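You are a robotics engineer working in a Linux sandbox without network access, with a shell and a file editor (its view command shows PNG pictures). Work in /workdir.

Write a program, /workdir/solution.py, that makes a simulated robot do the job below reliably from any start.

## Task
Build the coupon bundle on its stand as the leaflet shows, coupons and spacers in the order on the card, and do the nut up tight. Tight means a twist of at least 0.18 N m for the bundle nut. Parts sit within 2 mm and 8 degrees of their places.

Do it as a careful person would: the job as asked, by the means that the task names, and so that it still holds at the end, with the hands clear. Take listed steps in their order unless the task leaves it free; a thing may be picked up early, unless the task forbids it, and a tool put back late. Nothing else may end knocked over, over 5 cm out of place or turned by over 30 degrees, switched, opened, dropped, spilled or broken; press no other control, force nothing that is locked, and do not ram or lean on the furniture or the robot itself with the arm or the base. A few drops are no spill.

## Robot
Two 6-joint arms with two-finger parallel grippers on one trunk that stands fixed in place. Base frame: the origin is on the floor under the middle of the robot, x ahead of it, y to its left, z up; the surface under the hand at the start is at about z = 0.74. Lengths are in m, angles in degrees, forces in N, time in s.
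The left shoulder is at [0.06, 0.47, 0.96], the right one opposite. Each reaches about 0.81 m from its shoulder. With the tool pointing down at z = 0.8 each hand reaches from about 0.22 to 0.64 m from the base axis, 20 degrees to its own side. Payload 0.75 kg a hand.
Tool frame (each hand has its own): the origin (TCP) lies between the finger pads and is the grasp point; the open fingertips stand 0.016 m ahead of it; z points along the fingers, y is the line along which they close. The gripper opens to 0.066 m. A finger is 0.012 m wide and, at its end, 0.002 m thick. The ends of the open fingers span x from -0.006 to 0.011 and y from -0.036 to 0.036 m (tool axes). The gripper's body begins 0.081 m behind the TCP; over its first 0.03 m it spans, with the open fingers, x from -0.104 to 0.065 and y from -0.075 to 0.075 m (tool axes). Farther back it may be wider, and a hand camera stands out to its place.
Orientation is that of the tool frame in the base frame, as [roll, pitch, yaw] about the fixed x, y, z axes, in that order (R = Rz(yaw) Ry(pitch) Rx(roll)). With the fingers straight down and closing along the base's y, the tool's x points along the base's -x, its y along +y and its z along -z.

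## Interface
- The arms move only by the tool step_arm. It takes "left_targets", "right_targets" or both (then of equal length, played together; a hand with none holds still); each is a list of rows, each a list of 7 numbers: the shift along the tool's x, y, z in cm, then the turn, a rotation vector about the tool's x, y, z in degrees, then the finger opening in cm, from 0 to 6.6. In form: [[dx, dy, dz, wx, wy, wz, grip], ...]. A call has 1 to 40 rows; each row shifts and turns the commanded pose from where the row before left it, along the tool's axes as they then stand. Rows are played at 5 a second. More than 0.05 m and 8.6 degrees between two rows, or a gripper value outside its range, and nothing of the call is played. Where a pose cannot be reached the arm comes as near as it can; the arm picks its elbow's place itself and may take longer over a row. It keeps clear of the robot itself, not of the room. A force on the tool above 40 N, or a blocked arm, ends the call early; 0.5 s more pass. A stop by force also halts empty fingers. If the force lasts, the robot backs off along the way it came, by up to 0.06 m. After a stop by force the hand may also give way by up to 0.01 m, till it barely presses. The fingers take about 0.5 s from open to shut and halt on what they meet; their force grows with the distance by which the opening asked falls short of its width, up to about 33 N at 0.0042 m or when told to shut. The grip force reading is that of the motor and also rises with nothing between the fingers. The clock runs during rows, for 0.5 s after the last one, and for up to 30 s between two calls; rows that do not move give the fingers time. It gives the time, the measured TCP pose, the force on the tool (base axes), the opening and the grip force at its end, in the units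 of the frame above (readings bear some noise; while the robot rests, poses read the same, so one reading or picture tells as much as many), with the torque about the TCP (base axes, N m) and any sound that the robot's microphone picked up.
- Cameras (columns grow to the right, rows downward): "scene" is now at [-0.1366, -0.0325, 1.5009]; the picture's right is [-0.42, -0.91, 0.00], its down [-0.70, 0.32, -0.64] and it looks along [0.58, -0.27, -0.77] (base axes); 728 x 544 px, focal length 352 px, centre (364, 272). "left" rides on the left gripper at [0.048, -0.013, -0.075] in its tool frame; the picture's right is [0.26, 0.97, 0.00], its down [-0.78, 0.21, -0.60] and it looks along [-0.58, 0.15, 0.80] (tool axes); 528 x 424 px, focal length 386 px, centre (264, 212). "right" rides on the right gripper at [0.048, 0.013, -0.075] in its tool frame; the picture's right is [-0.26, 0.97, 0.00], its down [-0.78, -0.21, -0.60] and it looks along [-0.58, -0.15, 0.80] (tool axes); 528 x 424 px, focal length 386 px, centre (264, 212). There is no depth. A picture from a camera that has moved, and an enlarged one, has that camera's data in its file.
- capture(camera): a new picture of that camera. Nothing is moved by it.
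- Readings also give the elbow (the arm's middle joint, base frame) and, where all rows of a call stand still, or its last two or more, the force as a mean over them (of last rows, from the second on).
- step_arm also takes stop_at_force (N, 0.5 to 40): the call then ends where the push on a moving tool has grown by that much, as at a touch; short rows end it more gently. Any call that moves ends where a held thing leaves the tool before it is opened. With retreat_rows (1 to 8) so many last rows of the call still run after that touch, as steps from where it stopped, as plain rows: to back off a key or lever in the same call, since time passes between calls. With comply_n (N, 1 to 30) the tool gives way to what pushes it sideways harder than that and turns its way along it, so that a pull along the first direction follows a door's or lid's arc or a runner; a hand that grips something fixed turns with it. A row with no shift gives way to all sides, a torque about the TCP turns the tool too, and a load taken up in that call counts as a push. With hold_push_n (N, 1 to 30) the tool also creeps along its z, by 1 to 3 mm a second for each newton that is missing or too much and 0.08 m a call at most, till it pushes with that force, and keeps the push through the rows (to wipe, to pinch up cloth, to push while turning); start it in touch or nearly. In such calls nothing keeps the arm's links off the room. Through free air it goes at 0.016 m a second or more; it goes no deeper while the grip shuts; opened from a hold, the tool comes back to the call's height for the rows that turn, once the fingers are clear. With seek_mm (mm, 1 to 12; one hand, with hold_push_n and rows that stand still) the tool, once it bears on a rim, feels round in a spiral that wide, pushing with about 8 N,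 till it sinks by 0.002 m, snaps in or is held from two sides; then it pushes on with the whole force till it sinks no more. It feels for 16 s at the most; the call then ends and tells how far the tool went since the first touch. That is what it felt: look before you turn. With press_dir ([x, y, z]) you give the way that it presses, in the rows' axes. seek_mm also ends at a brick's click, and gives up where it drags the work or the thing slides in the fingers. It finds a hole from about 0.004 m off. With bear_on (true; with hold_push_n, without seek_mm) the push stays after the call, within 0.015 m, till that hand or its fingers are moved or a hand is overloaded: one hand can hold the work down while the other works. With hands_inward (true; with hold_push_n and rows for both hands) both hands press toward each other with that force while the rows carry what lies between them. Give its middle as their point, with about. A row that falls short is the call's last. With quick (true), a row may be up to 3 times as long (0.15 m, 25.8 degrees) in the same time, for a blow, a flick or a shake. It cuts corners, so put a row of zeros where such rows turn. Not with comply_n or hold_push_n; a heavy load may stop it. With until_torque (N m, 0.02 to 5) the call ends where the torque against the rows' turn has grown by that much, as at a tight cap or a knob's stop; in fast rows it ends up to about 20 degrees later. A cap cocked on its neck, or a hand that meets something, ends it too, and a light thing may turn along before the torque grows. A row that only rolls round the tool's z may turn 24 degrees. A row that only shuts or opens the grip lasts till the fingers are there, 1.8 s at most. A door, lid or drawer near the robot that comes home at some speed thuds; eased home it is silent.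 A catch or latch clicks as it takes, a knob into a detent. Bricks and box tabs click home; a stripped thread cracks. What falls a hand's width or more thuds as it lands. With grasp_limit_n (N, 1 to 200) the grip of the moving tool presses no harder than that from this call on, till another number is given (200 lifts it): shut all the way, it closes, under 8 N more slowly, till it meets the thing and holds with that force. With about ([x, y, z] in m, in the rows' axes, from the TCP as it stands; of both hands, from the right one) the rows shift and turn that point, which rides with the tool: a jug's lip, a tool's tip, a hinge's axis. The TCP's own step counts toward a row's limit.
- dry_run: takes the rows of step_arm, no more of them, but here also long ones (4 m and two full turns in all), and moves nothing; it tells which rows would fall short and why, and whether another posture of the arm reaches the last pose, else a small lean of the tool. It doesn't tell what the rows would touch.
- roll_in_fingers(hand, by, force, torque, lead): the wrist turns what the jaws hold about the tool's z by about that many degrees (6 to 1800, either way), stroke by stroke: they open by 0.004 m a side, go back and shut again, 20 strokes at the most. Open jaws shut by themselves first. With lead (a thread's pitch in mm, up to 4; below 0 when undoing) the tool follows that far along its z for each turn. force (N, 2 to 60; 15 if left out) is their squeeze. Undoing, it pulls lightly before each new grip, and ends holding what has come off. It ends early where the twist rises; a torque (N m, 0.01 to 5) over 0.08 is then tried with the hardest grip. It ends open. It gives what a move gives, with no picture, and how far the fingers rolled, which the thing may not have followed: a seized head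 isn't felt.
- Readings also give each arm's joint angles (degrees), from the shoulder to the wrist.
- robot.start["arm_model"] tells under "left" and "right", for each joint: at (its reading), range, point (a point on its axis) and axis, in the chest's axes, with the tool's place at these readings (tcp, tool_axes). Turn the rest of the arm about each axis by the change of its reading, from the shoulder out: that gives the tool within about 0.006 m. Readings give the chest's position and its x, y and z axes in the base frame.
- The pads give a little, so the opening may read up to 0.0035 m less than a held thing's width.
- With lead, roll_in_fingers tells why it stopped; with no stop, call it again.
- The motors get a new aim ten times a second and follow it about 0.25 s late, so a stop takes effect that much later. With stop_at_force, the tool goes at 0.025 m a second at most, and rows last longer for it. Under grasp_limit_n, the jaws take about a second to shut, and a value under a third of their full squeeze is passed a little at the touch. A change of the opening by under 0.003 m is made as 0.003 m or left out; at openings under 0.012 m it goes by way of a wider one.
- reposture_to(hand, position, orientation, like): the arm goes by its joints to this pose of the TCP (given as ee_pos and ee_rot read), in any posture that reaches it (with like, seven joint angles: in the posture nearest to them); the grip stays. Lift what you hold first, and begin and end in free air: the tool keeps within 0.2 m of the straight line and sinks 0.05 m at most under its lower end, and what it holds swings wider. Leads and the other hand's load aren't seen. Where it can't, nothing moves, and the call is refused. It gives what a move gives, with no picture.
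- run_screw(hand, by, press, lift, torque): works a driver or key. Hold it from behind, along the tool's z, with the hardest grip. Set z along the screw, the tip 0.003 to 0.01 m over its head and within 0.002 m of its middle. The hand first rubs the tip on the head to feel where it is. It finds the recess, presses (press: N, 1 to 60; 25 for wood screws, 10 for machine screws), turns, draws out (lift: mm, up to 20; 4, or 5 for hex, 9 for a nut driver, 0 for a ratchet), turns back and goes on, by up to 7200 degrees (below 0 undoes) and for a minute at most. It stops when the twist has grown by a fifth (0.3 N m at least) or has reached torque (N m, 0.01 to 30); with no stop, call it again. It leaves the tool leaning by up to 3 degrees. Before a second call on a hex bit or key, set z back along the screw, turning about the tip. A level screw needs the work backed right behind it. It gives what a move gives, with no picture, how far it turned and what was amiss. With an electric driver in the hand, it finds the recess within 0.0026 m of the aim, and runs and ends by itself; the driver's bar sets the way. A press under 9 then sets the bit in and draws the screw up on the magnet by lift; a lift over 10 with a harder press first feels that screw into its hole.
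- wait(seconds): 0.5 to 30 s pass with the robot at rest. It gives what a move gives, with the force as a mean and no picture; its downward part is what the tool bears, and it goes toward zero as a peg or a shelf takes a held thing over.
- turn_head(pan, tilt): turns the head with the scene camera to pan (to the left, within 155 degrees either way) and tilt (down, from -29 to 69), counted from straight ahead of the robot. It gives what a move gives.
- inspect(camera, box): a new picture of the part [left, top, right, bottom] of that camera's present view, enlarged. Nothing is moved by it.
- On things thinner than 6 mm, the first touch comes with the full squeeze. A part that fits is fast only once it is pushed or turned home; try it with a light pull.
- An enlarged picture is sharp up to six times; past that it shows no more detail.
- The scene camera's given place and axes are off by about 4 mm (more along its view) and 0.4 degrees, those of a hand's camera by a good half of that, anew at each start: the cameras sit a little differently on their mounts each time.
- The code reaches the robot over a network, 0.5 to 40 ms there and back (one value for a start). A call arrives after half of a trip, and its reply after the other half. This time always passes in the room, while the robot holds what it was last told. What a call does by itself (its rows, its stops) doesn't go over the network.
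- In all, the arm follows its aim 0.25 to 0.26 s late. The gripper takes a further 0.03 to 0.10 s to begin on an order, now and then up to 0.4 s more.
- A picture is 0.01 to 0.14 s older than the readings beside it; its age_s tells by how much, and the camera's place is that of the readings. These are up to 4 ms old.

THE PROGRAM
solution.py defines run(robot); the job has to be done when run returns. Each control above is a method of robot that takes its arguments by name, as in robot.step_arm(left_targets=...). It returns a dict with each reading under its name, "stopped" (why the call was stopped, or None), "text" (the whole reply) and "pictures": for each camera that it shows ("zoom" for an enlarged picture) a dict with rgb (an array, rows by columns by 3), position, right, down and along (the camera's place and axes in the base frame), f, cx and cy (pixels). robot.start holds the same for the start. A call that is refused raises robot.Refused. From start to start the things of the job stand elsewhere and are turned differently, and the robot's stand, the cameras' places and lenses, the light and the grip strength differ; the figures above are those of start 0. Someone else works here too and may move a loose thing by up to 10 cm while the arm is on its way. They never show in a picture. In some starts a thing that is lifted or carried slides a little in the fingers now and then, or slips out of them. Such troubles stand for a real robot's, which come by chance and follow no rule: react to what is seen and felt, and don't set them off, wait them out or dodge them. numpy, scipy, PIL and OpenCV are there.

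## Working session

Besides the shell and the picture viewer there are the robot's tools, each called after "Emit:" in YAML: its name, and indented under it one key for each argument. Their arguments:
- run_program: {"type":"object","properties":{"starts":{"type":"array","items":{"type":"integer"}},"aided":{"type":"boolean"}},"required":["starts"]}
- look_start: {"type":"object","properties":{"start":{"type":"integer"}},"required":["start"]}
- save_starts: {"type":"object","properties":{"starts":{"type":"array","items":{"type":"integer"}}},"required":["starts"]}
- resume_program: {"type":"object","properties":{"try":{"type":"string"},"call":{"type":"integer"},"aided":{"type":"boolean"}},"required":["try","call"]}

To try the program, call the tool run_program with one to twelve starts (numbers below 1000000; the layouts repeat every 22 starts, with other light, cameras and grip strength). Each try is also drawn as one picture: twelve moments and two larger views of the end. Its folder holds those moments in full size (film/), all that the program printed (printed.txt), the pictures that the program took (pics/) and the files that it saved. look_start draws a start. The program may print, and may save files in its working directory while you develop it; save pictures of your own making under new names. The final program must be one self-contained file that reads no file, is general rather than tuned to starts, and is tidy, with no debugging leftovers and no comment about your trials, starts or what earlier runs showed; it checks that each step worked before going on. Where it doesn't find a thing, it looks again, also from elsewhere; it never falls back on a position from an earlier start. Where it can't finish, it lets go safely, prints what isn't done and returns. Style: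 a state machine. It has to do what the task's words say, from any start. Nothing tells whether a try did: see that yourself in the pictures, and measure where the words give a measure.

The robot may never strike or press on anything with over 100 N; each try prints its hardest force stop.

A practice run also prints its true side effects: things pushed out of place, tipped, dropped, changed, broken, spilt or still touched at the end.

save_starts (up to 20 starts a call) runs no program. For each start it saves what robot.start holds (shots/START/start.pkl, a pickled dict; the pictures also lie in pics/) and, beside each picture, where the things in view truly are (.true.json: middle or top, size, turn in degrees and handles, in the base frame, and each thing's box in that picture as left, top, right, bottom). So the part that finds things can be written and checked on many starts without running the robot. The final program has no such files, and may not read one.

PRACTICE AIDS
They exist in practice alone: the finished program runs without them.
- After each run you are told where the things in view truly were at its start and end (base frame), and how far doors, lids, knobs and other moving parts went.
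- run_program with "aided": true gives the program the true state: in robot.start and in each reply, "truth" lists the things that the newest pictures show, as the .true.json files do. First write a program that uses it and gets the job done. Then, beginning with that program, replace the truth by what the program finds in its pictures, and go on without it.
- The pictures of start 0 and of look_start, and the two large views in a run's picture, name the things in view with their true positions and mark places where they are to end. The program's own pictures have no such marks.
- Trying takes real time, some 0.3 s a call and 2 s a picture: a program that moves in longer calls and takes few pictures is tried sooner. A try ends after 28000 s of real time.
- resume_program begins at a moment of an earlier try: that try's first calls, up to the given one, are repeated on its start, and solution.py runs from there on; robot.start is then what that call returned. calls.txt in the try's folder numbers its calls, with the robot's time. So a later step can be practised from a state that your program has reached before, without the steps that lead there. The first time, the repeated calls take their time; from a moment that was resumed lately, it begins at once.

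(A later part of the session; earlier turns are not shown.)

```bash
cd /workdir; cat src/g_plan.py src/e_chain.py
```

```text
# ---------------------------------------------------------------- places and grasps

CARRY_HEIGHT = 0.04


class Layout:
    """Where the things on the table are."""

    def __init__(self):
        self.stand, self.back = None, None
        self.stack, self.parts, self.trays = [], [], []

    @property
    def shapes(self):
        return tuple(part.shape for part in self.stack)

    @property
    def bundle(self):
        return loaded_stand(self.shapes)

    @property
    def stack_height(self):
        return FOOT + sum(part.shape.height for part in self.stack)

    def slide(self, offset):
        """Moves all but the stand by a level offset, by which the head's camera has been found wrong."""
        for frame in [part.pose for part in self.parts] + [frame for _, frame in self.trays]:
            frame[:2, 3] += offset
        self.back += offset

    def obstacles(self, but=None):
        """All that rises above the table and the trays."""
        things = [(part.shape, part.pose) for part in self.parts if part is not but] + [(PLINTH, shift(0, 0, TABLE))]
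        return things if but is STAND or self.stand is None else things + [(self.bundle, self.stand)]

    def has_room(self, tool, opening, margin, but, mind_trays=True):
        """Whether the gripper keeps a margin from all but one thing. It may come right down on table and trays."""
        hand = gripper(round(opening / MM))
        x, y, z = apply(tool, hand.skeleton).T
        return (z.min() > TABLE - 2 * MM
                and (x < np.interp(y, self.back[:, 1], self.back[:, 0]) + 0.1 * (z - TABLE) - margin).all()
                and clearance(hand, shift(0, 0, margin) @ tool, self.trays * mind_trays) > margin - 0.1 * MM
                and clearance(hand, tool, self.obstacles(but)) > margin)

    def is_free(self, shape, frame, margin, but):
        return clearance(shape, frame, self.obstacles(but) + self.trays) > margin and not tray_under(self.trays, frame)


class Grasp:
    """A way to hold a thing: which of its like poses is gripped, the tool's pose on that, and where it is put down."""

    def __init__(self, arm, twin, grip, opening, cost, goal=None):
        self.arm, self.twin, self.grip, self.opening, self.cost, self.goal = arm, twin, grip, opening, cost, goal

    def tool(self, frame):
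        return frame @ self.twin @ self.grip

    def outlook(self, frame):
        """The pose from which the thing is looked at before it is taken."""
        return self.tool(frame) @ shift(0.015, 0, -0.055)

    def has_room(self, layout, frame, margin, but, mind_trays):
        return (layout.has_room(self.tool(frame), self.opening, margin, but, mind_trays)
                and layout.has_room(self.outlook(frame), WIDE, margin, but))


def grip_pose(lean, low):
    """The tool on a thing at the origin, closing along x and leaning toward -y, with its lowest corner at a height."""
    sine = np.sin(np.radians(lean))
    height = low + (5 - 3.6 * abs(sine)) * abs(sine) * MM
    return shift(0, 0, height) @ turn('z', 90) @ DOWN @ turn('y', -lean) @ shift(-(3.4 + 3.6 * sine) * MM, 0, -16 * MM)


def middle_grip(lean, shape):
    """The same for a thing that lies on its side or its head: the fingertips reach a little past its middle."""
    return shift(0, 0, shape.height / 2) @ turn('z', 90) @ DOWN @ turn('y', -lean) @ shift(-3.5 * MM, 0, -12 * MM)


def viewpoint(target, yaw, lean, height):
    """The tool's pose at a height above a point that lies in the middle of its camera's view."""
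    rotation = turn('z', yaw) @ DOWN @ turn('y', -lean)
    ray, camera = apply(rotation, (-0.48, 0, 0.88)), apply(rotation, (0.048, 0, -0.075))
    return shift(target + ray * (height + camera[2]) / ray[2] - camera) @ rotation


def under_tip(stand):
    """The upright pose of the stand that has the stud's tip at the same place."""
    return upright(*(apply(stand, STAND.height * UP) - STAND.height * UP), yaw_of(stand))


def stud_outlook(stand, tool):
    """The pose near a threading pose from which the stud's top shows beside the held part."""
    excess = max(-np.degrees(np.arcsin(tool[2, 0])) - 20, 0)
    return pose(tool[:3, :3], apply(stand, STAND.height * UP)) @ turn('y', excess) @ shift(-0.006, 0, -0.064)


def strain(arm, frames):
    """How awkward some poses are for an arm. It is infinite if one is out of reach."""
    worst = 0.0
    for frame in frames:
        joints = arm.posture(frame)
        if joints is None:
            return np.inf
        stretch = norm(apply(frame, arm.chain.wrist) - arm.chain.shoulder)
        worst = max(worst, 0.3 * joints[5] ** 2 + 0.5 * joints[3] ** 2 + 50 * max(stretch - 0.56, 0))
    return worst


class Planner:
    """Chooses grasps. A whim above zero shuffles the choice a little, so that a second attempt differs."""

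    def __init__(self, arms, layout):
        self.arms, self.layout = arms, layout
        self.whim, self.dice = 0.0, np.random.default_rng(0)

    def ranked(self, grasps, frame, but, mind_trays=True):
        """The grasps that are in reach and have room, the best first."""
        for grasp in grasps:
            tool = grasp.tool(frame)
            grasp.cost += strain(grasp.arm, [tool, grasp.outlook(frame)]) + 8 * abs(tool[2, 1]) + self.whim * self.dice.random()
        tight = []
        for grasp in sorted((grasp for grasp in grasps if grasp.cost < np.inf), key=lambda grasp: grasp.cost):
            if grasp.has_room(self.layout, frame, 10 * MM, but, mind_trays):
                yield grasp
            else:
                tight.append(grasp)
        yield from (grasp for grasp in tight if grasp.has_room(self.layout, frame, 4 * MM, but, mind_trays))

    def grasps(self, part, arm, grip, cost):
        """One grip on each of a part's like poses."""
        sides = [np.eye(4)] + [shift(0, 0, part.shape.height) @ turn('x', 180)] * int(tilt_of(part.pose) > 60 and part.shape is not NUT)
        opening = min(np.ptp(apply(inv(grip), part.shape.corners)[:, 1]) + 14 * MM, WIDE)
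        return [Grasp(arm, side @ turn('z', yaw), grip, opening, cost) for side in sides for yaw in range(0, 360, 15 if part.round else 180)]

    @staticmethod
    def depth(part):
        """How high above a part's underside the fingers should end."""
        if part.round:
            return 4 * MM if part.shape is NUT or tilt_of(part.pose) > 10 else MM
        return -3 * MM if part.pose[2, 3] > TABLE + RIBS - 4 * MM else 0.3 * MM

    def threading(self, part, mind_trays=True):
        """A grasp with which one arm can take a part and put it on the stud, or None."""
        stand, low = self.layout.stand, self.depth(part)
        if part.shape is NUT:
            grips = [(shift(0, 0, low) @ turn('z', 90) @ DOWN @ shift(0, 0, -16 * MM), 0)]
        elif part.shape is SPACER:
            grips = [(grip_pose(lean, low), lean / 12) for lean in (14, 20, 27, 34, 41, 47)]
        else:
            grips = [(grip_pose(lean, low), abs(lean - 10) / 12) for lean in (-20, -10, 0, 10, 20, 30, 40)]
        grasps = []
        for arm, (grip, cost) in itertools.product(self.arms, grips):
            tools = [stand @ shift(0, 0, z) @ grip for z in (0.13, max(self.layout.stack_height, 0.05))]
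            cost += strain(arm, tools + [stud_outlook(stand, tools[0])])
            grasps += self.grasps(part, arm, grip, cost) if cost < np.inf else []
        return next(self.ranked(grasps, part.pose, part, mind_trays), None)

    def relay(self, part, mind_trays):
        """A grasp with which a part can be put down where a threading grasp gets at it, or None."""
        layout, grasps = self.layout, []
        leans = (-25, -10, 5, 20, 33, 45) + (60, 75, 90, 135, -60, -75, -90, -135) * int(part.round and tilt_of(part.pose) > 30)
        for arm, lean, across in itertools.product(self.arms, leans, (0,) if part.round else (0, 90)):
            grip = grip_pose(lean, self.depth(part)) if abs(lean) <= 45 else middle_grip(lean, part.shape)
            if abs(lean) <= 90 or tilt_of(part.pose) > 120:
                grasps += self.grasps(part, arm, turn('z', across) @ grip, abs(lean - 10) / 12)
        spots = [upright(x, y, TABLE) for x in np.arange(0.31, 0.53, 0.04) for y in np.arange(-0.4, 0.41, 0.04)]
        spots.sort(key=lambda spot: apart(spot, part.pose) + apart(spot, layout.stand))
        spots = [spot for spot in spots if layout.is_free(END_PLATE, spot, 0.035, part) and apart(spot, layout.stand) > 0.15]
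        for grasp in itertools.islice(self.ranked(grasps, part.pose, part, mind_trays), 8):
            near = [spot for spot in spots if 0.3 < grasp.arm.distance(spot) < 0.5]
            tipped = self.tipped(part.shape, grasp.grip)
            for spot, yaw in itertools.product(near[:9:2], (0, 45, -45, 90, -90, 180)):
                level = spot @ turn('z', grasp.arm.bearing(spot) + yaw - yaw_of(tipped @ grasp.grip @ DOWN))
                tools = [shift(0, 0, z) @ level @ tipped @ grasp.grip for z in (4 * MM, 0.04)]
                if strain(grasp.arm, tools) < np.inf and layout.has_room(tools[0], grasp.opening, 10 * MM, part):
                    if self.threading(Thing(part.name, part.shape, level)):
                        grasp.goal = level @ tipped
                        return grasp
        return None

    @staticmethod
    def tipped(shape, grip):
        """The pose on the table in which a part is let go so that the hand leans by 45 degrees at most. From there it falls flat."""
        lean = np.degrees(np.arctan2(grip[1, 2], -grip[2, 2]))
        frame = turn('x', np.clip(lean, -45, 45) - lean)
        return shift(0, 0, -apply(frame, shape.corners)[:, 2].min()) @ frame

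    def taking(self, part):
        """The best way to take a part and whether it is a sure one. The last resort disregards the trays."""
        for mind_trays in (True, False):
            grasp = self.threading(part, mind_trays) or self.relay(part, mind_trays)
            if grasp:
                break
        return grasp, mind_trays

    def work_spots(self):
        """Free places for the stand between the two arms, the roomiest first."""
        spots = [upright(x, y, TABLE, -90) for x in (0.255, 0.27, 0.29, 0.31, 0.33) for y in np.arange(-0.06, 0.061, 0.02)]
        room = lambda spot: min([apart(part.pose, spot) for part in self.layout.parts] + [0.15])
        spots.sort(key=lambda spot: 0.5 * abs(spot[1, 3]) + 0.3 * abs(spot[0, 3] - 0.3) - room(spot))
        return [spot for spot in spots if self.layout.is_free(STAND, spot, 0.015, STAND)]

    def handover_spots(self, arm):
        """Free places near the other arm to which an arm can swing the stand, the nearest to it first."""
        other, waist = self.arms[self.arms[0] is arm], shift(arm.chain.shoulder)
        spots = [waist @ turn('z', angle) @ inv(waist) @ self.layout.stand for angle in range(-90, 91, 2)]
        spots = [spot for spot in spots if spot[0, 3] > 0.25 and other.distance(spot) < 0.51]
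        return [spot for spot in sorted(spots, key=other.distance) if self.layout.is_free(STAND, spot, 0.015, STAND)]

    def can_carry(self, grasp, spot):
        """Whether a grasp gets the stand to a spot. Far out, the shoulder holds its weight but cannot raise it."""
        arm, stand = grasp.arm, self.layout.stand
        first, last = (arm.raised(grasp.tool(frame), CARRY_HEIGHT) if strain(arm, [grasp.tool(frame)]) < np.inf else frame for frame in (stand, spot))
        if strain(arm, [first, last, grasp.outlook(spot)]) > 5:
            return False
        if arm.distance(stand) > 0.5 and arm.posture(last)[1] < arm.posture(first)[1] - 0.01:
            return False
        return all(self.layout.has_room(frame, 30 * MM, 10 * MM, STAND) for frame in arm.arc(first, last)[::2] + [grasp.tool(spot)])

    def carrying(self):
        """A grasp on the stud that brings the stand to a work spot, or else within the other arm's easy reach."""
        grasps = [Grasp(arm, turn('z', yaw), grip_pose(lean, 0.105), 26 * MM, lean / 12)
                  for arm, lean, yaw in itertools.product(self.arms, (0, 12, 22, 30, 38, 45), range(0, 360, 15))]
        grasps = list(itertools.islice(self.ranked(grasps, self.layout.stand, STAND), 40))
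        for spots in ({arm: self.work_spots()[:4] for arm in self.arms}, {arm: self.handover_spots(arm)[:3] for arm in self.arms}):
            for grasp in grasps:
                grasp.goal = next((spot for spot in spots[grasp.arm] if self.can_carry(grasp, spot)), None)
                if grasp.goal is not None:
                    return grasp
        return None


# ---------------------------------------------------------------- arms

MOVING_JOINTS = [0, 1, 3, 4, 5, 6]
DOWN = turn('y', 180)
WIDE = 0.066


class Chain:
    """An arm's six moving joints, as the robot describes them at the start."""

    def __init__(self, model, chest):
        column = lambda name: np.array(model[name], float)[MOVING_JOINTS]
        self.at, self.limits, self.points = np.radians(column('at')), np.radians(column('range')), column('point') + chest
        self.axes = column('axis') / norm(column('axis'), axis=1)[:, None]
        self.skews = np.array([np.cross(np.eye(3), axis) for axis in self.axes])
        self.tool = pose(Rotation.from_matrix(np.transpose(model['tool_axes'])).as_matrix(), np.add(model['tcp'], chest))
        self.shoulder = self.points[1]
        self.wrist = apply(inv(self.tool), self.points[4])

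    def forward(self, joints):
        """The tool's pose and its derivative by the joints."""
        angles = (joints - self.at)[:, None, None]
        rotations = np.eye(3) + np.sin(angles) * self.skews + (1 - np.cos(angles)) * self.skews @ self.skews
        frame, axes, points = np.eye(4), [], []
        for rotation, axis, point in zip(rotations, self.axes, self.points):
            axes.append(frame[:3, :3] @ axis)
            points.append(apply(frame, point))
            frame = frame @ pose(rotation, point - rotation @ point)
        frame = frame @ self.tool
        return frame, np.hstack([np.cross(axes, frame[:3, 3] - np.array(points)), axes]).T

    def solve(self, goal, joints):
        for _ in range(25):
            frame, slopes = self.forward(joints)
            error = difference(goal, frame)
            if np.abs(error).max() < 1e-6:
                break
            step = np.linalg.solve(slopes.T @ slopes + 1e-6 * np.eye(6), slopes.T @ error)
            joints = joints + step * min(1, 0.4 / np.abs(step).max())
        return joints

    def inverse(self, goal):
        """The joints for a pose, with the elbow up."""
        outward = apply(goal, self.wrist) - self.shoulder
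        sense, bearing = self.axes[0, 2], np.degrees(np.arctan2(outward[1], outward[0]))
        waist, roll = np.radians([sense * bearing, sense * wrap(bearing - yaw_of(goal @ DOWN))])
        joints = self.solve(goal, np.array([waist, 0.4, 1.2, 0, 1.4, roll]))
        return np.r_[joints[:5], wrap(joints[5], 2 * np.pi)]

    def posture(self, goal, spare=1.0):
        """The joints for a pose if they are within their ranges, with some or nothing to spare, else None."""
        if not 0.2 < norm(apply(goal, self.wrist) - self.shoulder) < 0.598 - 0.006 * spare:
            return None
        joints, margins = self.inverse(goal), spare * np.array([0.15, 0.03, 0.15, 0.15, 0.15, 0.15])
        within = (np.abs(joints - self.limits.mean(1)) < np.ptp(self.limits, axis=1) / 2 - margins).all()
        found = np.abs(difference(goal, self.forward(joints)[0])).max() < 1e-4
        return joints if found and within and joints[2] > 0.25 * spare and joints[4] > 0.2 * spare else None
```

Emit:
run_program:
  starts: [45,47,50,53,54,55,56,61]
  aided: false

```text
start 45: the program ran to its end; ended at 977 s after 597 calls; force stops 0; side effects: none; picture: runs/028_start45/film.png
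truly, at the start (base frame, m): coupon stand middle [0.59, -0.106, 0.798], turned -104.0 degrees; end plate middle [0.493, 0.016, 0.756], turned -6.0 degrees; plastic spacer middle [0.577, -0.252, 0.744], turned 101.0 degrees; copper coupon middle [0.417, 0.067, 0.756], turned -5.0 degrees; brass spacer middle [0.598, -0.32, 0.744], turned -115.0 degrees; bronze coupon middle [0.504, 0.148, 0.756], turned -3.0 degrees; brass spacer middle [0.616, -0.237, 0.744], turned 175.0 degrees; brass coupon middle [0.42, 0.111, 0.756], turned -6.0 degrees; plastic spacer middle [0.681, -0.29, 0.744], turned 143.0 degrees; blued steel coupon middle [0.496, 0.06, 0.756], turned -4.0 degrees; cast iron coupon middle [0.413, 0.023, 0.756], turned -7.0 degrees; steel spacer middle [0.437, -0.302, 0.747], turned 125.0 degrees; aluminium coupon middle [0.5, 0.104, 0.756], turned -5.0 degrees; plastic spacer middle [0.432, -0.201, 0.744], turned -50.0 degrees; end plate middle [0.424, 0.154, 0.756], turned -4.0 degrees; bundle nut middle [0.468, -0.101, 0.747], turned 121.0 degrees
truly, at the end (base frame, m): coupon stand middle [0.258, 0.003, 0.798], turned -91.0 degrees; end plate middle [0.258, 0.003, 0.839], turned -92.0 degrees; copper coupon middle [0.258, 0.003, 0.772], turned 89.0 degrees; bronze coupon middle [0.258, 0.003, 0.783], turned 89.0 degrees; brass coupon middle [0.258, 0.003, 0.794], turned 89.0 degrees; blued steel coupon middle [0.258, 0.003, 0.805], turned 89.0 degrees; cast iron coupon middle [0.258, 0.003, 0.816], turned 89.0 degrees; aluminium coupon middle [0.258, 0.003, 0.827], turned 88.0 degrees; end plate middle [0.258, 0.003, 0.76], turned 89.0 degrees; bundle nut middle [0.258, 0.003, 0.848], turned 13.0 degrees; spacer board middle [0.501, -0.384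, 0.743], turned -82.0 degrees
199 examine: the white spacer is not where it was seen
572 align: the right arm stopped: stopped in row 6 (right hand): the held thing left the tool; the commanded pose is now 
681 pick: the hand does not get down to the silver coupon
stack 15 cpu 112 wall 2674

start 47: the program ran to its end; ended at 808 s after 490 calls; force stops 0; side effects: none; picture: runs/028_start47/film.png
truly, at the start (base frame, m): coupon stand middle [0.443, 0.073, 0.798], turned -33.0 degrees; end plate middle [0.631, 0.304, 0.756], turned 36.0 degrees; plastic spacer middle [0.427, -0.103, 0.744], turned 95.0 degrees; copper coupon middle [0.541, 0.291, 0.756], turned 37.0 degrees; brass spacer middle [0.602, 0.056, 0.744], turned 90.0 degrees; bronze coupon middle [0.552, 0.409, 0.756], turned 39.0 degrees; brass coupon middle [0.514, 0.326, 0.756], turned 36.0 degrees; plastic spacer middle [0.399, -0.042, 0.744], turned -50.0 degrees; blued steel coupon middle [0.605, 0.339, 0.756], turned 38.0 degrees; steel spacer middle [0.503, 0.188, 0.744], turned -104.0 degrees; cast iron coupon middle [0.567, 0.256, 0.756], turned 35.0 degrees; steel spacer middle [0.47, -0.129, 0.744], turned -167.0 degrees; aluminium coupon middle [0.578, 0.374, 0.756], turned 37.0 degrees; end plate middle [0.488, 0.361, 0.756], turned 38.0 degrees; bundle nut middle [0.625, -0.247, 0.747], turned -94.0 degrees; ribbed board middle [0.559, 0.333, 0.747], turned -53.0 degrees
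truly, at the end (base frame, m): coupon stand middle [0.253, -0.022, 0.798], turned -90.0 degrees; end plate middle [0.253, -0.022, 0.839], turned 89.0 degrees; copper coupon middle [0.253, -0.022, 0.772], turned 90.0 degrees; bronze coupon middle [0.253, -0.021, 0.783], turned 90.0 degrees; brass coupon middle [0.253, -0.022, 0.794], turned 91.0 degrees; blued steel coupon middle [0.253, -0.022, 0.805], turned 90.0 degrees; steel spacer middle [0.253, -0.022, 0.822], turned -72.0 degrees; cast iron coupon middle [0.253, -0.022, 0.816], turned -91.0 degrees; aluminium coupon middle [0.253, -0.022, 0.827], turned 89.0 degrees; end plate middle [0.252, -0.022, 0.76], turned 90.0 degrees; bundle nut middle [0.253, -0.022, 0.848], turned -139.0 degrees
stack 15 cpu 81 wall 2375

start 50: the program ran to its end; ended at 842 s after 504 calls; force stops 0; side effects: none; picture: runs/028_start50/film.png
truly, at the start (base frame, m): coupon stand middle [0.527, -0.188, 0.798], turned 1.0 degrees; end plate middle [0.485, -0.016, 0.756], turned 8.0 degrees; plastic spacer middle [0.642, -0.151, 0.744], turned 136.0 degrees; copper coupon middle [0.399, 0.014, 0.756], turned 9.0 degrees; brass spacer middle [0.551, -0.359, 0.75], turned -124.0 degrees; bronze coupon middle [0.464, 0.114, 0.756], turned 11.0 degrees; brass spacer middle [0.486, -0.283, 0.744], turned 170.0 degrees; brass coupon middle [0.392, 0.058, 0.756], turned 8.0 degrees; blued steel coupon middle [0.478, 0.027, 0.756], turned 10.0 degrees; cast iron coupon middle [0.406, -0.029, 0.756], turned 7.0 degrees; steel spacer middle [0.579, -0.287, 0.744], turned -178.0 degrees; aluminium coupon middle [0.471, 0.071, 0.756], turned 9.0 degrees; plastic spacer middle [0.599, -0.372, 0.744], turned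 -60.0 degrees; end plate middle [0.385, 0.101, 0.756], turned 10.0 degrees; bundle nut middle [0.418, -0.422, 0.747], turned 116.0 degrees; ribbed board middle [0.435, 0.043, 0.747], turned -81.0 degrees
truly, at the end (base frame, m): coupon stand middle [0.246, 0.005, 0.798], turned -95.0 degrees; end plate middle [0.247, 0.005, 0.839], turned -96.0 degrees; copper coupon middle [0.247, 0.004, 0.772], turned 85.0 degrees; bronze coupon middle [0.247, 0.005, 0.783], turned 85.0 degrees; brass coupon middle [0.247, 0.005, 0.794], turned 85.0 degrees; blued steel coupon middle [0.247, 0.005, 0.805], turned 85.0 degrees; cast iron coupon middle [0.247, 0.005, 0.816], turned -96.0 degrees; aluminium coupon middle [0.247, 0.005, 0.827], turned 84.0 degrees; end plate middle [0.247, 0.005, 0.76], turned 85.0 degrees; bundle nut middle [0.246, 0.005, 0.848], turned 70.0 degrees; spacer board middle [0.51, -0.4, 0.743], turned -90.0 degrees
stack 15 cpu 80 wall 2506

start 53: the program ran to its end; ended at 882 s after 549 calls; force stops 0; side effects: none; picture: runs/028_start53/film.png
truly, at the start (base frame, m): coupon stand middle [0.569, -0.112, 0.798], turned -64.0 degrees; end plate middle [0.512, 0.053, 0.756], turned 11.0 degrees; plastic spacer middle [0.447, -0.125, 0.744], turned -79.0 degrees; copper coupon middle [0.424, 0.079, 0.756], turned 12.0 degrees; brass spacer middle [0.376, -0.377, 0.744], turned 126.0 degrees; bronze coupon middle [0.484, 0.182, 0.756], turned 14.0 degrees; brass spacer middle [0.462, -0.073, 0.744], turned 36.0 degrees; brass coupon middle [0.415, 0.122, 0.756], turned 11.0 degrees; plastic spacer middle [0.572, -0.354, 0.747], turned 31.0 degrees; blued steel coupon middle [0.503, 0.096, 0.756], turned 13.0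 degrees; steel spacer middle [0.479, -0.166, 0.744], turned 84.0 degrees; cast iron coupon middle [0.433, 0.036, 0.756], turned 10.0 degrees; steel spacer middle [0.393, -0.269, 0.744], turned 167.0 degrees; aluminium coupon middle [0.494, 0.139, 0.756], turned 12.0 degrees; plastic spacer middle [0.379, -0.052, 0.744], turned -169.0 degrees; end plate middle [0.406, 0.165, 0.756], turned 13.0 degrees
truly, at the end (base frame, m): coupon stand middle [0.263, 0.042, 0.798], turned -88.0 degrees; end plate middle [0.263, 0.042, 0.839], turned 91.0 degrees; plastic spacer middle [0.263, 0.042, 0.799], turned -113.0 degrees; copper coupon middle [0.263, 0.042, 0.772], turned 92.0 degrees; bronze coupon middle [0.263, 0.042, 0.783], turned 92.0 degrees; brass coupon middle [0.263, 0.042, 0.794], turned 92.0 degrees; blued steel coupon middle [0.263, 0.042, 0.805], turned 92.0 degrees; cast iron coupon middle [0.263, 0.042, 0.816], turned -88.0 degrees; aluminium coupon middle [0.263, 0.042, 0.827], turned 91.0 degrees; plastic spacer middle [0.263, 0.042, 0.766], turned 152.0 degrees; end plate middle [0.264, 0.042, 0.76], turned 93.0 degrees; bundle nut middle [0.263, 0.042, 0.848], turned -149.0 degrees
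stack 15 cpu 84 wall 2546

start 54: the program ran to its end; ended at 910 s after 550 calls; force stops 0; side effects: none; picture: runs/028_start54/film.png
truly, at the start (base frame, m): coupon stand middle [0.454, -0.054, 0.798], turned -43.0 degrees; end plate middle [0.537, 0.049, 0.756], turned -5.0 degrees; plastic spacer middle [0.662, -0.118, 0.744], turned 132.0 degrees; copper coupon middle [0.46, 0.098, 0.756], turned -4.0 degrees; brass spacer middle [0.512, -0.181, 0.744], turned 39.0 degrees; bronze coupon middle [0.545, 0.18, 0.756], turned -2.0 degrees; brass spacer middle [0.348, -0.154, 0.75], turned 5.0 degrees; brass coupon middle [0.463, 0.142, 0.756], turned -5.0 degrees; blued steel coupon middle [0.54, 0.093, 0.756], turned -3.0 degrees; steel spacer middle [0.458, -0.402, 0.744], turned 91.0 degrees; cast iron coupon middle [0.457, 0.054, 0.756], turned -6.0 degrees; steel spacer middle [0.636, -0.161, 0.744], turned -140.0 degrees; aluminium coupon middle [0.542, 0.136, 0.756], turned -4.0 degrees; end plate middle [0.466, 0.186, 0.756], turned -3.0 degrees; bundle nut middle [0.554, -0.408, 0.747], turned -77.0 degrees; spacer board middle [0.386, -0.236, 0.743], turned -83.0 degrees
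truly, at the end (base frame, m): coupon stand middle [0.299, 0.012, 0.798], turned -89.0 degrees; end plate middle [0.299, 0.012, 0.76], turned 91.0 degrees; copper coupon middle [0.3, 0.012, 0.771], turned 91.0 degrees; bronze coupon middle [0.3, 0.011, 0.783], turned 91.0 degrees; brass coupon middle [0.3, 0.011, 0.794], turned 91.0 degrees; blued steel coupon middle [0.3, 0.011, 0.805], turned 91.0 degrees; cast iron coupon middle [0.3, 0.012, 0.816], turned 91.0 degrees; aluminium coupon middle [0.3, 0.011, 0.827], turned 90.0 degrees; end plate middle [0.299, 0.011, 0.839], turned 90.0 degrees; bundle nut middle [0.299, 0.012, 0.848], turned -141.0 degrees
286 pick: the hand does not get down to the brown coupon
stack 15 cpu 89 wall 2455

start 55: the program ran to its end; ended at 1518 s after 751 calls; force stops 0; side effects: none; picture: runs/028_start55/film.png
truly, at the start (base frame, m): coupon stand middle [0.343, -0.216, 0.798], turned 133.0 degrees; end plate middle [0.448, 0.216, 0.756], turned -23.0 degrees; plastic spacer middle [0.475, -0.03, 0.744], turned -12.0 degrees; copper coupon middle [0.39, 0.287, 0.756], turned -22.0 degrees; brass spacer middle [0.342, -0.013, 0.744], turned 147.0 degrees; bronze coupon middle [0.497, 0.339, 0.756], turned -20.0 degrees; brass spacer middle [0.534, 0.063, 0.744], turned 180.0 degrees; brass coupon middle [0.406, 0.328, 0.756], turned -23.0 degrees; plastic spacer middle [0.572, 0.069, 0.744], turned 140.0 degrees; blued steel coupon middle [0.464, 0.257, 0.756], turned -21.0 degrees; steel spacer middle [0.477, 0.124, 0.744], turned -25.0 degrees; cast iron coupon middle [0.373, 0.246, 0.756], turned -24.0 degrees; steel spacer middle [0.553, -0.316, 0.744], turned 157.0 degrees; aluminium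 coupon middle [0.48, 0.298, 0.756], turned -22.0 degrees; plastic spacer middle [0.625, 0.069, 0.744], turned 114.0 degrees; end plate middle [0.422, 0.369, 0.756], turned -21.0 degrees
truly, at the end (base frame, m): coupon stand middle [0.249, -0.003, 0.798], turned -90.0 degrees; end plate middle [0.25, -0.003, 0.76], turned 90.0 degrees; copper coupon middle [0.39, 0.287, 0.756], turned -22.0 degrees; brass spacer middle [0.342, -0.013, 0.744], turned 147.0 degrees; bronze coupon middle [0.497, 0.339, 0.756], turned -20.0 degrees; brass coupon middle [0.406, 0.328, 0.756], turned -23.0 degrees; blued steel coupon middle [0.464, 0.257, 0.756], turned -21.0 degrees; cast iron coupon middle [0.373, 0.246, 0.756], turned -24.0 degrees; aluminium coupon middle [0.25, -0.003, 0.771], turned 90.0 degrees; end plate middle [0.422, 0.369, 0.756], turned -21.0 degrees; bundle nut middle [0.46, 0.036, 0.747], turned 2.0 degrees; ribbed board middle [0.435, 0.293, 0.747], turned -112.0 degrees
262 look_around: no silver coupon is found
418 look_around: no silver coupon is found within reach
574 look_around: no silver coupon is found within reach
731 look_around: no silver coupon is found within reach
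887 look_around: no silver coupon is found within reach
1043 look_around: no silver coupon is found within reach
1201 look_around: no silver coupon is found within reach
1357 look_around: no silver coupon is found within reach
1514 look_around: no silver coupon is found within reach
Not done: no silver coupon is found within reach. Not on the stand: silver coupon, white spacer, silver coupon, white spacer, silver coupon, white spacer, silver coupon, white spacer, black coupon, white spacer, red end plate. The nut is not known to be tight.
stack 4 cpu 260 wall 2145

start 56: the program ran to its end; ended at 870 s after 536 calls; force stops 0; side effects: none; picture: runs/028_start56/film.png
truly, at the start (base frame, m): coupon stand middle [0.581, -0.114, 0.798], turned 135.0 degrees; end plate middle [0.5, 0.011, 0.756], turned -5.0 degrees; copper coupon middle [0.423, 0.06, 0.756], turned -4.0 degrees; brass spacer middle [0.707, -0.173, 0.744], turned 7.0 degrees; bronze coupon middle [0.509, 0.143, 0.756], turned -2.0 degrees; brass spacer middle [0.456, -0.074, 0.744], turned -92.0 degrees; brass coupon middle [0.426, 0.104, 0.756], turned -5.0 degrees; plastic spacer middle [0.331, -0.325, 0.744], turned 127.0 degrees; blued steel coupon middle [0.503, 0.055, 0.756], turned -3.0 degrees; steel spacer middle [0.404, -0.05, 0.744], turned -70.0 degrees; cast iron coupon middle [0.42, 0.017, 0.756], turned -6.0 degrees; steel spacer middle [0.617, -0.195, 0.744], turned 33.0 degrees; aluminium coupon middle [0.506, 0.099, 0.756], turned -4.0 degrees; plastic spacer middle [0.599, -0.373, 0.744], turned -113.0 degrees; end plate middle [0.429, 0.148, 0.756], turned -3.0 degrees; bundle nut middle [0.541, -0.565, 0.747], turned 135.0 degrees
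truly, at the end (base frame, m): coupon stand middle [0.268, -0.004, 0.798], turned -90.0 degrees; end plate middle [0.268, -0.003, 0.839], turned -91.0 degrees; copper coupon middle [0.268, -0.004, 0.772], turned 90.0 degrees; bronze coupon middle [0.268, -0.003, 0.783], turned 90.0 degrees; brass coupon middle [0.268, -0.004, 0.794], turned 89.0 degrees; blued steel coupon middle [0.268, -0.004, 0.805], turned 90.0 degrees; cast iron coupon middle [0.268, -0.004, 0.816], turned 90.0 degrees; aluminium coupon middle [0.268, -0.004, 0.827], turned 88.0 degrees; end plate middle [0.269, -0.004, 0.76], turned 90.0 degrees; bundle nut middle [0.268, -0.004, 0.848], turned 124.0 degrees
stack 15 cpu 83 wall 2500

start 61: the program ran to its end; ended at 965 s after 587 calls; force stops 0; side effects: none; picture: runs/028_start61/film.png
truly, at the start (base frame, m): coupon stand middle [0.585, -0.042, 0.798], turned -140.0 degrees; end plate middle [0.545, 0.157, 0.756], turned -17.0 degrees; plastic spacer middle [0.341, 0.007, 0.744], turned 150.0 degrees; copper coupon middle [0.48, 0.222, 0.756], turned -16.0 degrees; brass spacer middle [0.629, 0.067, 0.744], turned -21.0 degrees; bronze coupon middle [0.581, 0.284, 0.756], turned -14.0 degrees; brass spacer middle [0.593, -0.305, 0.744], turned -151.0 degrees; brass coupon middle [0.492, 0.264, 0.756], turned -17.0 degrees; plastic spacer middle [0.429, -0.065, 0.744], turned -166.0 degrees; blued steel coupon middle [0.557, 0.2, 0.756], turned -15.0 degrees; cast iron coupon middle [0.468, 0.179, 0.756], turned -18.0 degrees; steel spacer middle [0.599, -0.126, 0.744], turned 143.0 degrees; aluminium coupon middle [0.569, 0.242, 0.756], turned -16.0 degrees; plastic spacer middle [0.47, -0.036,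 0.744], turned -7.0 degrees; end plate middle [0.504, 0.306, 0.756], turned -15.0 degrees; bundle nut middle [0.645, -0.247, 0.747], turned 31.0 degrees
truly, at the end (base frame, m): coupon stand middle [0.255, 0.0, 0.798], turned -89.0 degrees; end plate middle [0.255, 0.0, 0.76], turned 91.0 degrees; plastic spacer middle [0.255, 0.0, 0.766], turned -87.0 degrees; copper coupon middle [0.255, 0.0, 0.772], turned 91.0 degrees; brass spacer middle [0.255, 0.0, 0.777], turned 13.0 degrees; bronze coupon middle [0.255, 0.0, 0.783], turned 91.0 degrees; brass coupon middle [0.255, 0.0, 0.794], turned 91.0 degrees; plastic spacer middle [0.255, 0.0, 0.799], turned 160.0 degrees; blued steel coupon middle [0.255, 0.0, 0.805], turned 91.0 degrees; cast iron coupon middle [0.255, 0.0, 0.816], turned 90.0 degrees; aluminium coupon middle [0.255, 0.0, 0.827], turned 91.0 degrees; end plate middle [0.255, 0.0, 0.839], turned 90.0 degrees; bundle nut middle [0.255, 0.0, 0.848], turned 36.0 degrees
stack 15 cpu 90 wall 2584
```

```bash
cd /workdir; cat src/d_survey.py; head -30 runs/028_start55/calls.txt; ls runs/028_start55/pics | head -12
```

```text
# ---------------------------------------------------------------- finding things on the table

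# A tint is a colour's lightness, redness and yellowness, in logarithms and counted from the table's.
TINT = np.float32([[1 / 3, 1 / 3, 1 / 3], [1, -1, 0], [0.5, 0.5, -1]]).T
PLATE_TINTS = {'red': (-0.6, 0.89, 0.37), 'orange': (-0.49, 0.51, 0.63), 'brown': (-1.04, 0.28, 0.43), 'gold': (-0.27, 0.11, 0.72),
               'blue': (-0.73, -0.51, -0.88), 'black': (-1.41, -0.09, -0.25), 'silver': (0.13, -0.08, -0.21)}
SPACER_TINTS = {'white': (0.37, -0.07, -0.17), 'gold': (-0.33, 0.11, 0.67), 'grey': (-0.44, -0.1, -0.24)}
STAND_TINT, BOARD_TINT, RACK_TINT, PAPER_TINT = (-0.12, -0.09, -0.2), (-0.84, -0.11, -0.25), (-0.3, -0.33, -0.15), (0.05, -0.05, -0.11)
RIBS = 14 * MM
FLAT = (8, 8, 0.5, 0.5, 0.5, 6)


def unlike(tints, tint, lightness=0.35):
    return norm((np.asarray(tints) - tint) * [lightness, 1, 1], axis=-1)


def likest(tint, table):
    return min(table, key=lambda name: unlike(tint, table[name]))


def morph(mask, *steps):
    """Grows (by a positive number of pixels) or shrinks a mask, step by step."""
    mask = mask.astype(np.uint8)
    for step in steps:
        disc = cv2.getStructuringElement(cv2.MORPH_ELLIPSE, (2 * abs(step) + 1,) * 2)
        mask = (cv2.dilate if step > 0 else cv2.erode)(mask, disc)
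    return mask > 0


class Thing:
    """A loose part. A doubtful one was seen as a patch of colour, but its shape did not fit."""

    def __init__(self, name, shape, frame, doubtful=False):
        self.name, self.shape, self.pose, self.doubtful = name, shape, frame, doubtful
        self.examined = False

    @property
    def round(self):
        return self.shape in (SPACER, NUT)


class Overview:
    """The table from straight above, a millimetre to a pixel, joined from views that share an eye."""

    CORNER, SIZE = np.array([0.18, -0.76]), (680, 1300)

    def __init__(self, views):
        self.views, self.eye = views, views[0].eye
        self.x, self.y = np.meshgrid(*(start + MM * np.arange(size) for start, size in zip(self.CORNER, self.SIZE)))
        image, margin = np.zeros((*self.x.shape, 3), np.float32), np.zeros(self.x.shape)
        for view in views:
            pixels = view.pixels(np.dstack([self.x, self.y, np.full(self.x.shape, TABLE)]))
            inner = np.minimum(pixels, view.size - 1 - pixels).min(-1)
            image[inner > margin] = view.sample(pixels)[inner > margin] @ TINT
            margin = np.maximum(margin, inner)
        image = cv2.GaussianBlur(image, (0, 0), 0.8)
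        self.seen = morph((margin > 0) & ~self.covered(views[0].blockers), -4)
        self.ground = np.median(image[self.seen & (self.x < 0.62)], axis=0)
        bare = np.float32(self.seen & (unlike(image, self.ground, 0.1) < 0.08))[..., None]
        spread = lambda values: cv2.blur(cv2.blur(values, (81, 81)), (81, 81))
        self.tints = image - self.ground
        self.level = spread(self.tints * bare) / (spread(bare)[..., None] + 0.01)
        self.tints -= self.level
        self.oddness = unlike(self.tints, 0, 0.1)
        self.beyond = self.surroundings()

    def surroundings(self):
        """What is off the table or stands along its back. A glass shows only as the ring round its bottom."""
        solid = np.uint8(morph((self.oddness > 0.085) | ~self.seen, 3, -2))
        for outline in cv2.findContours(solid, cv2.RETR_LIST, cv2.CHAIN_APPROX_SIMPLE)[0]:
            if 3000 < cv2.contourArea(outline) < 9000 and cv2.minEnclosingCircle(outline)[1] < 55:
                cv2.fillPoly(solid, [outline], 1)
        labels = cv2.connectedComponents(np.uint8(morph(solid, -11, 10)))[1]
        return np.isin(labels, np.r_[labels[0], labels[-1], labels[:, 0], labels[:, -70:].ravel()]) & (labels > 0)

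    def cells(self, points):
        """Where points show in the overview."""
        rays = np.atleast_2d(points) - self.eye
        return np.int32(np.round(((self.eye + rays * (TABLE - self.eye[2]) / rays[:, 2:].clip(None, -MM))[:, :2] - self.CORNER) / MM))

    def covered(self, things):
        mask = np.zeros(self.x.shape, np.uint8)
        for shape, frame in things:
            for solid in shape.solids:
                cv2.fillConvexPoly(mask, cv2.convexHull(self.cells(apply(frame, solid.corners))), 1)
        return mask > 0

    def view_of(self, point):
        return max(self.views, key=lambda view: np.minimum(view.pixels(point), view.size - view.pixels(point)).min())

    def patches(self, mask, areas, height):
        """The middle and yaw of each patch whose area (in mm) is in a range, taken as lying at a height, and its outline."""
        for outline in cv2.findContours(np.uint8(mask), cv2.RETR_EXTERNAL, cv2.CHAIN_APPROX_SIMPLE)[0]:
            if areas[0] < cv2.contourArea(outline) < areas[1]:
                middle, (length, width), yaw = cv2.minAreaRect(outline)
                ray = np.r_[self.CORNER + MM * np.array(middle), TABLE] - self.eye
                x, y, _ = self.eye + ray * (1 + height / ray[2])
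                yield upright(x, y, TABLE, yaw + 90 * (width > length)), outline

    def tint_at(self, points):
        view, (column, row) = self.view_of(points.mean(0)), self.cells(points.mean(0))[0].clip(0, np.subtract(self.SIZE, 1))
        return np.median(view.sample(view.pixels(points)), axis=0) @ TINT - self.ground - self.level[row, column]

    def back(self):
        """The line, as points (x, y), at which the things along the back of the table begin."""
        starts = np.where(self.beyond & self.seen & (self.x > 0.3), self.x, 1.0).min(1)
        return np.c_[minimum_filter1d(np.where(starts > 0.5, starts, 1.0), 21), self.y[:, 0]]

    def stand(self, shape, expected):
        """The stand's fit, at a patch of steel or an expected pose. Under a stack, only the ends of its foot show as steel."""
        steel = (unlike(self.tints, STAND_TINT) < 0.1) & ~self.beyond
        masks = [morph(steel, 4, -10, 6)] + [morph(steel, -3, 40, -37)] * (len(shape.solids) > len(STAND.solids))
        frames = [frame for mask in masks for frame, _ in self.patches(mask, (1700, 9000), FOOT)] + expected
        fits = [locate(self.view_of(frame[:3, 3] + 0.05 * UP), shape, [frame @ turn('z', yaw) for yaw in range(0, 360, 12)], 0.025, FLAT, 6)
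                for frame in frames]
        return max(fits, key=lambda fit: fit.score, default=Fit(None))

    def trays(self):
        dark = morph((unlike(self.tints, BOARD_TINT) < 0.1) & ~self.beyond, -15, 15)
        green = morph((unlike(self.tints, RACK_TINT, 0.1) < 0.12) & ~self.beyond, -1, 21, -20)
        return [(shape, frame) for shape, mask in ((BOARD, dark), (RACK, green))
                for frame, _ in self.patches(mask, (12000, 36000), shape.height / 2)]

    def plates(self, trays, hidden):
        for colour, tint in PLATE_TINTS.items():
            shape = END_PLATE if colour == 'red' else COUPON
            mask = morph((unlike(self.tints, tint) < 0.14) & ~hidden, 2, -5, 3)
            for frame, _ in self.patches(mask, (600, 2400), RIBS):
                height = RIBS if tray_under(trays, frame) is RACK else floor_height(trays, frame)
                fit = locate(self.view_of(frame[:3, 3]), shape, [shift(0, 0, height) @ frame], 0.018, FLAT)
                yield Thing(plate_name(colour), shape, fit.pose if fit.score > 0.5 else shift(0, 0, height) @ frame, fit.score <= 0.5)

    def rings(self, trays, hidden):
        """The spacers and the nut, from the patches that nothing else explains."""
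        plain = (self.oddness < 0.1) | hidden
        for shape, frame in trays:
            area = self.covered([(shape, frame)])
            usual = np.median(self.tints[area & ~hidden], axis=0) if (area & ~hidden).any() else np.zeros(3)
            alike = (unlike(self.tints, usual, 0) < 0.2) & ((shape is RACK) | (self.tints[..., 0] < usual[0] + 0.12))
            plain |= alike & morph(area, 10)
        for frame, outline in self.patches(morph(~plain, 5, -10, 5), (60, 1400), 0.006):
            shape = NUT if cv2.contourArea(outline) > 520 else SPACER
            guesses = [shift(0, 0, height) @ frame for height in {0, floor_height(trays, frame)}]
            fit = locate(self.view_of(frame[:3, 3]), shape, guesses, 0.01, FLAT)
            if fit.score > 0.5:
                frame, tint = fit.pose, self.tint_at(apply(fit.pose, circle(5.8, shape.height / MM)))
            else:
                tints = self.tints[cv2.fillPoly(np.zeros(plain.shape, np.uint8), [outline], 1).astype(bool) & ~plain]
                tint = np.median(tints[tints[:, 0] >= np.percentile(tints[:, 0], 60)], axis=0)
            name = 'nut' if shape is NUT else f'{likest(tint, SPACER_TINTS)} spacer'
            yield Thing(name, shape, upright(*frame[:2, 3], TABLE + floor_height(trays, frame)), fit.score <= 0.5)

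    def parts(self, trays, bundle):
        """All loose parts, given the trays and the stand as (shape, pose) pairs."""
        hidden = morph(self.beyond | self.covered([bundle]), 3)
        hidden[:25] = hidden[-25:] = True
        plates = list(self.plates(trays, hidden))
        return plates + list(self.rings(trays, hidden | morph(self.covered([(plate.shape, plate.pose) for plate in plates]), 3)))


def tray_under(trays, frame):
    above = lambda shape, place: (np.abs(apply(inv(place), frame[:3, 3]))[:2] < shape.corners.max(0)[:2]).all()
    return next((shape for shape, place in trays if above(shape, place)), None)


def floor_height(trays, frame):
    return tray_under(trays, frame).height if tray_under(trays, frame) else 0.0


def read_card(view):
    """The parts' names from the foot up, read from the swatches between the card's two red bars, or None."""
    tints = view.image @ TINT
    bars = []
    for outline in cv2.findContours(np.uint8(morph(tints[..., 1] > 0.78, -1, 1)), cv2.RETR_EXTERNAL, cv2.CHAIN_APPROX_NONE)[0]:
        middle, (length, width), angle = cv2.minAreaRect(outline)
        angle = np.radians(wrap(angle + 90 * (width > length), 180))
        if max(length, width) > max(2.5 * min(length, width), 20):
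            bars.append((np.array(middle), max(length, width) * np.array([np.cos(angle), np.sin(angle)])))
    for (low, low_bar), (high, high_bar) in itertools.permutations(bars, 2):
        if not 3.2 * norm(low_bar) < low[1] - high[1] < 7 * norm(high_bar):
            continue
        share = np.linspace(0, 1, 15)[:, None]
        share = share / norm(high_bar) / (share / norm(high_bar) + (1 - share) / norm(low_bar))
        middles, across = low + share * (high - low), low_bar + share * (high_bar - low_bar)
        sample = lambda rows, *at: np.median([view.sample(middles[rows] + k * across[rows]) @ TINT for k in at], axis=0)
        paper = np.repeat(sample(slice(1, None, 2), -0.45, -0.35, 0.35, 0.45), [3] + [2] * 6, axis=0)
        swatches = sample(slice(None), -0.06, 0, 0.06) - paper + PAPER_TINT
        tables = [SPACER_TINTS if row % 2 else PLATE_TINTS for row in range(15)]
        colours = [likest(tint, table) for tint, table in zip(swatches, tables)]
        if all(unlike(tint, table[colour]) < 0.36 for tint, table, colour in zip(swatches, tables, colours)):
            return [f'{colour} spacer' if row % 2 else plate_name(colour) for row, colour in enumerate(colours)]
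    return None


def plate_name(colour):
    return 'red end plate' if colour == 'red' else f'{colour} coupon'
1 0.1 s capture
2 0.3 s capture
3 1.3 s reposture_to
4 4.5 s step_arm
5 5.2 s reposture_to
6 8.6 s step_arm
7 9.8 s turn_head
8 9.8 s capture
9 9.8 s inspect
10 10.8 s turn_head
11 10.9 s capture
12 10.9 s inspect
13 10.9 s inspect
14 10.9 s inspect
15 11.0 s inspect
16 11.0 s inspect
17 11.0 s inspect
18 11.1 s inspect
19 11.1 s inspect
20 19.1 s step_arm
21 19.1 s inspect
22 23.3 s step_arm
23 23.3 s inspect
24 26.8 s step_arm
25 26.8 s inspect
26 31.9 s step_arm
27 33.6 s step_arm
28 35.0 s step_arm
29 36.1 s step_arm
30 38.4 s step_arm
000_left.json
000_left.png
000_right.json
000_right.png
000_scene.json
000_scene.png
001_left.json
001_left.png
002_right.json
002_right.png
009_scene.json
009_scene.png
```

```bash
cd /workdir; cat tools/pics.py tools/t_card.py; ls runs/028_start55/pics | sed -n 10,30p; ls shots | tr '\n' ' '
```

```text
"""pics.py RUN call... : shows the pictures of these calls"""
exec(open('/workdir/tools/rec.py').read().split("if __name__")[0])
start,log=loadrec(sys.argv[1]); ims=[]
for c in sys.argv[2:]:
    for p in log[int(c)-1][2]['pictures'].values():
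        im=np.array(Image.open(p['file']).convert('RGB')); im=(255*(im/255.)**0.8).astype(np.uint8); im=cv2.resize(im,(528,424)).copy(); cv2.putText(im,c,(3,12),0,.42,(255,255,0)); ims.append(im)
show(ims,min(3,len(ims)))
exec(open('/workdir/tools/dev.py').read())
D=pickle.load(open('/workdir/view/sv.pkl','rb')); S=[]
for lay in range(22):
    P,T=D[lay]; read_card.misfit=None
    for p in P[9:]:
        r=read_card(View(p))
        if r or read_card.misfit: break
    print(lay,r and ' '.join(n[:3] for n in r),read_card.misfit and np.max(read_card.misfit[0]).round(2)); 
    if read_card.misfit: S.append(read_card.misfit[1])
print(np.c_[np.median(S,0),np.std(S,0)].round(2))
002_right.png
009_scene.json
009_scene.png
010_zoom.json
010_zoom.png
012_scene.json
012_scene.png
013_zoom.json
013_zoom.png
014_zoom.json
014_zoom.png
015_zoom.json
015_zoom.png
016_zoom.json
016_zoom.png
017_zoom.json
017_zoom.png
018_zoom.json
018_zoom.png
019_zoom.json
019_zoom.png
0 1 10 11 12 13 14 15 16 17 18 19 2 20 21 22 23 3 4 5 6 7 8 9 
```

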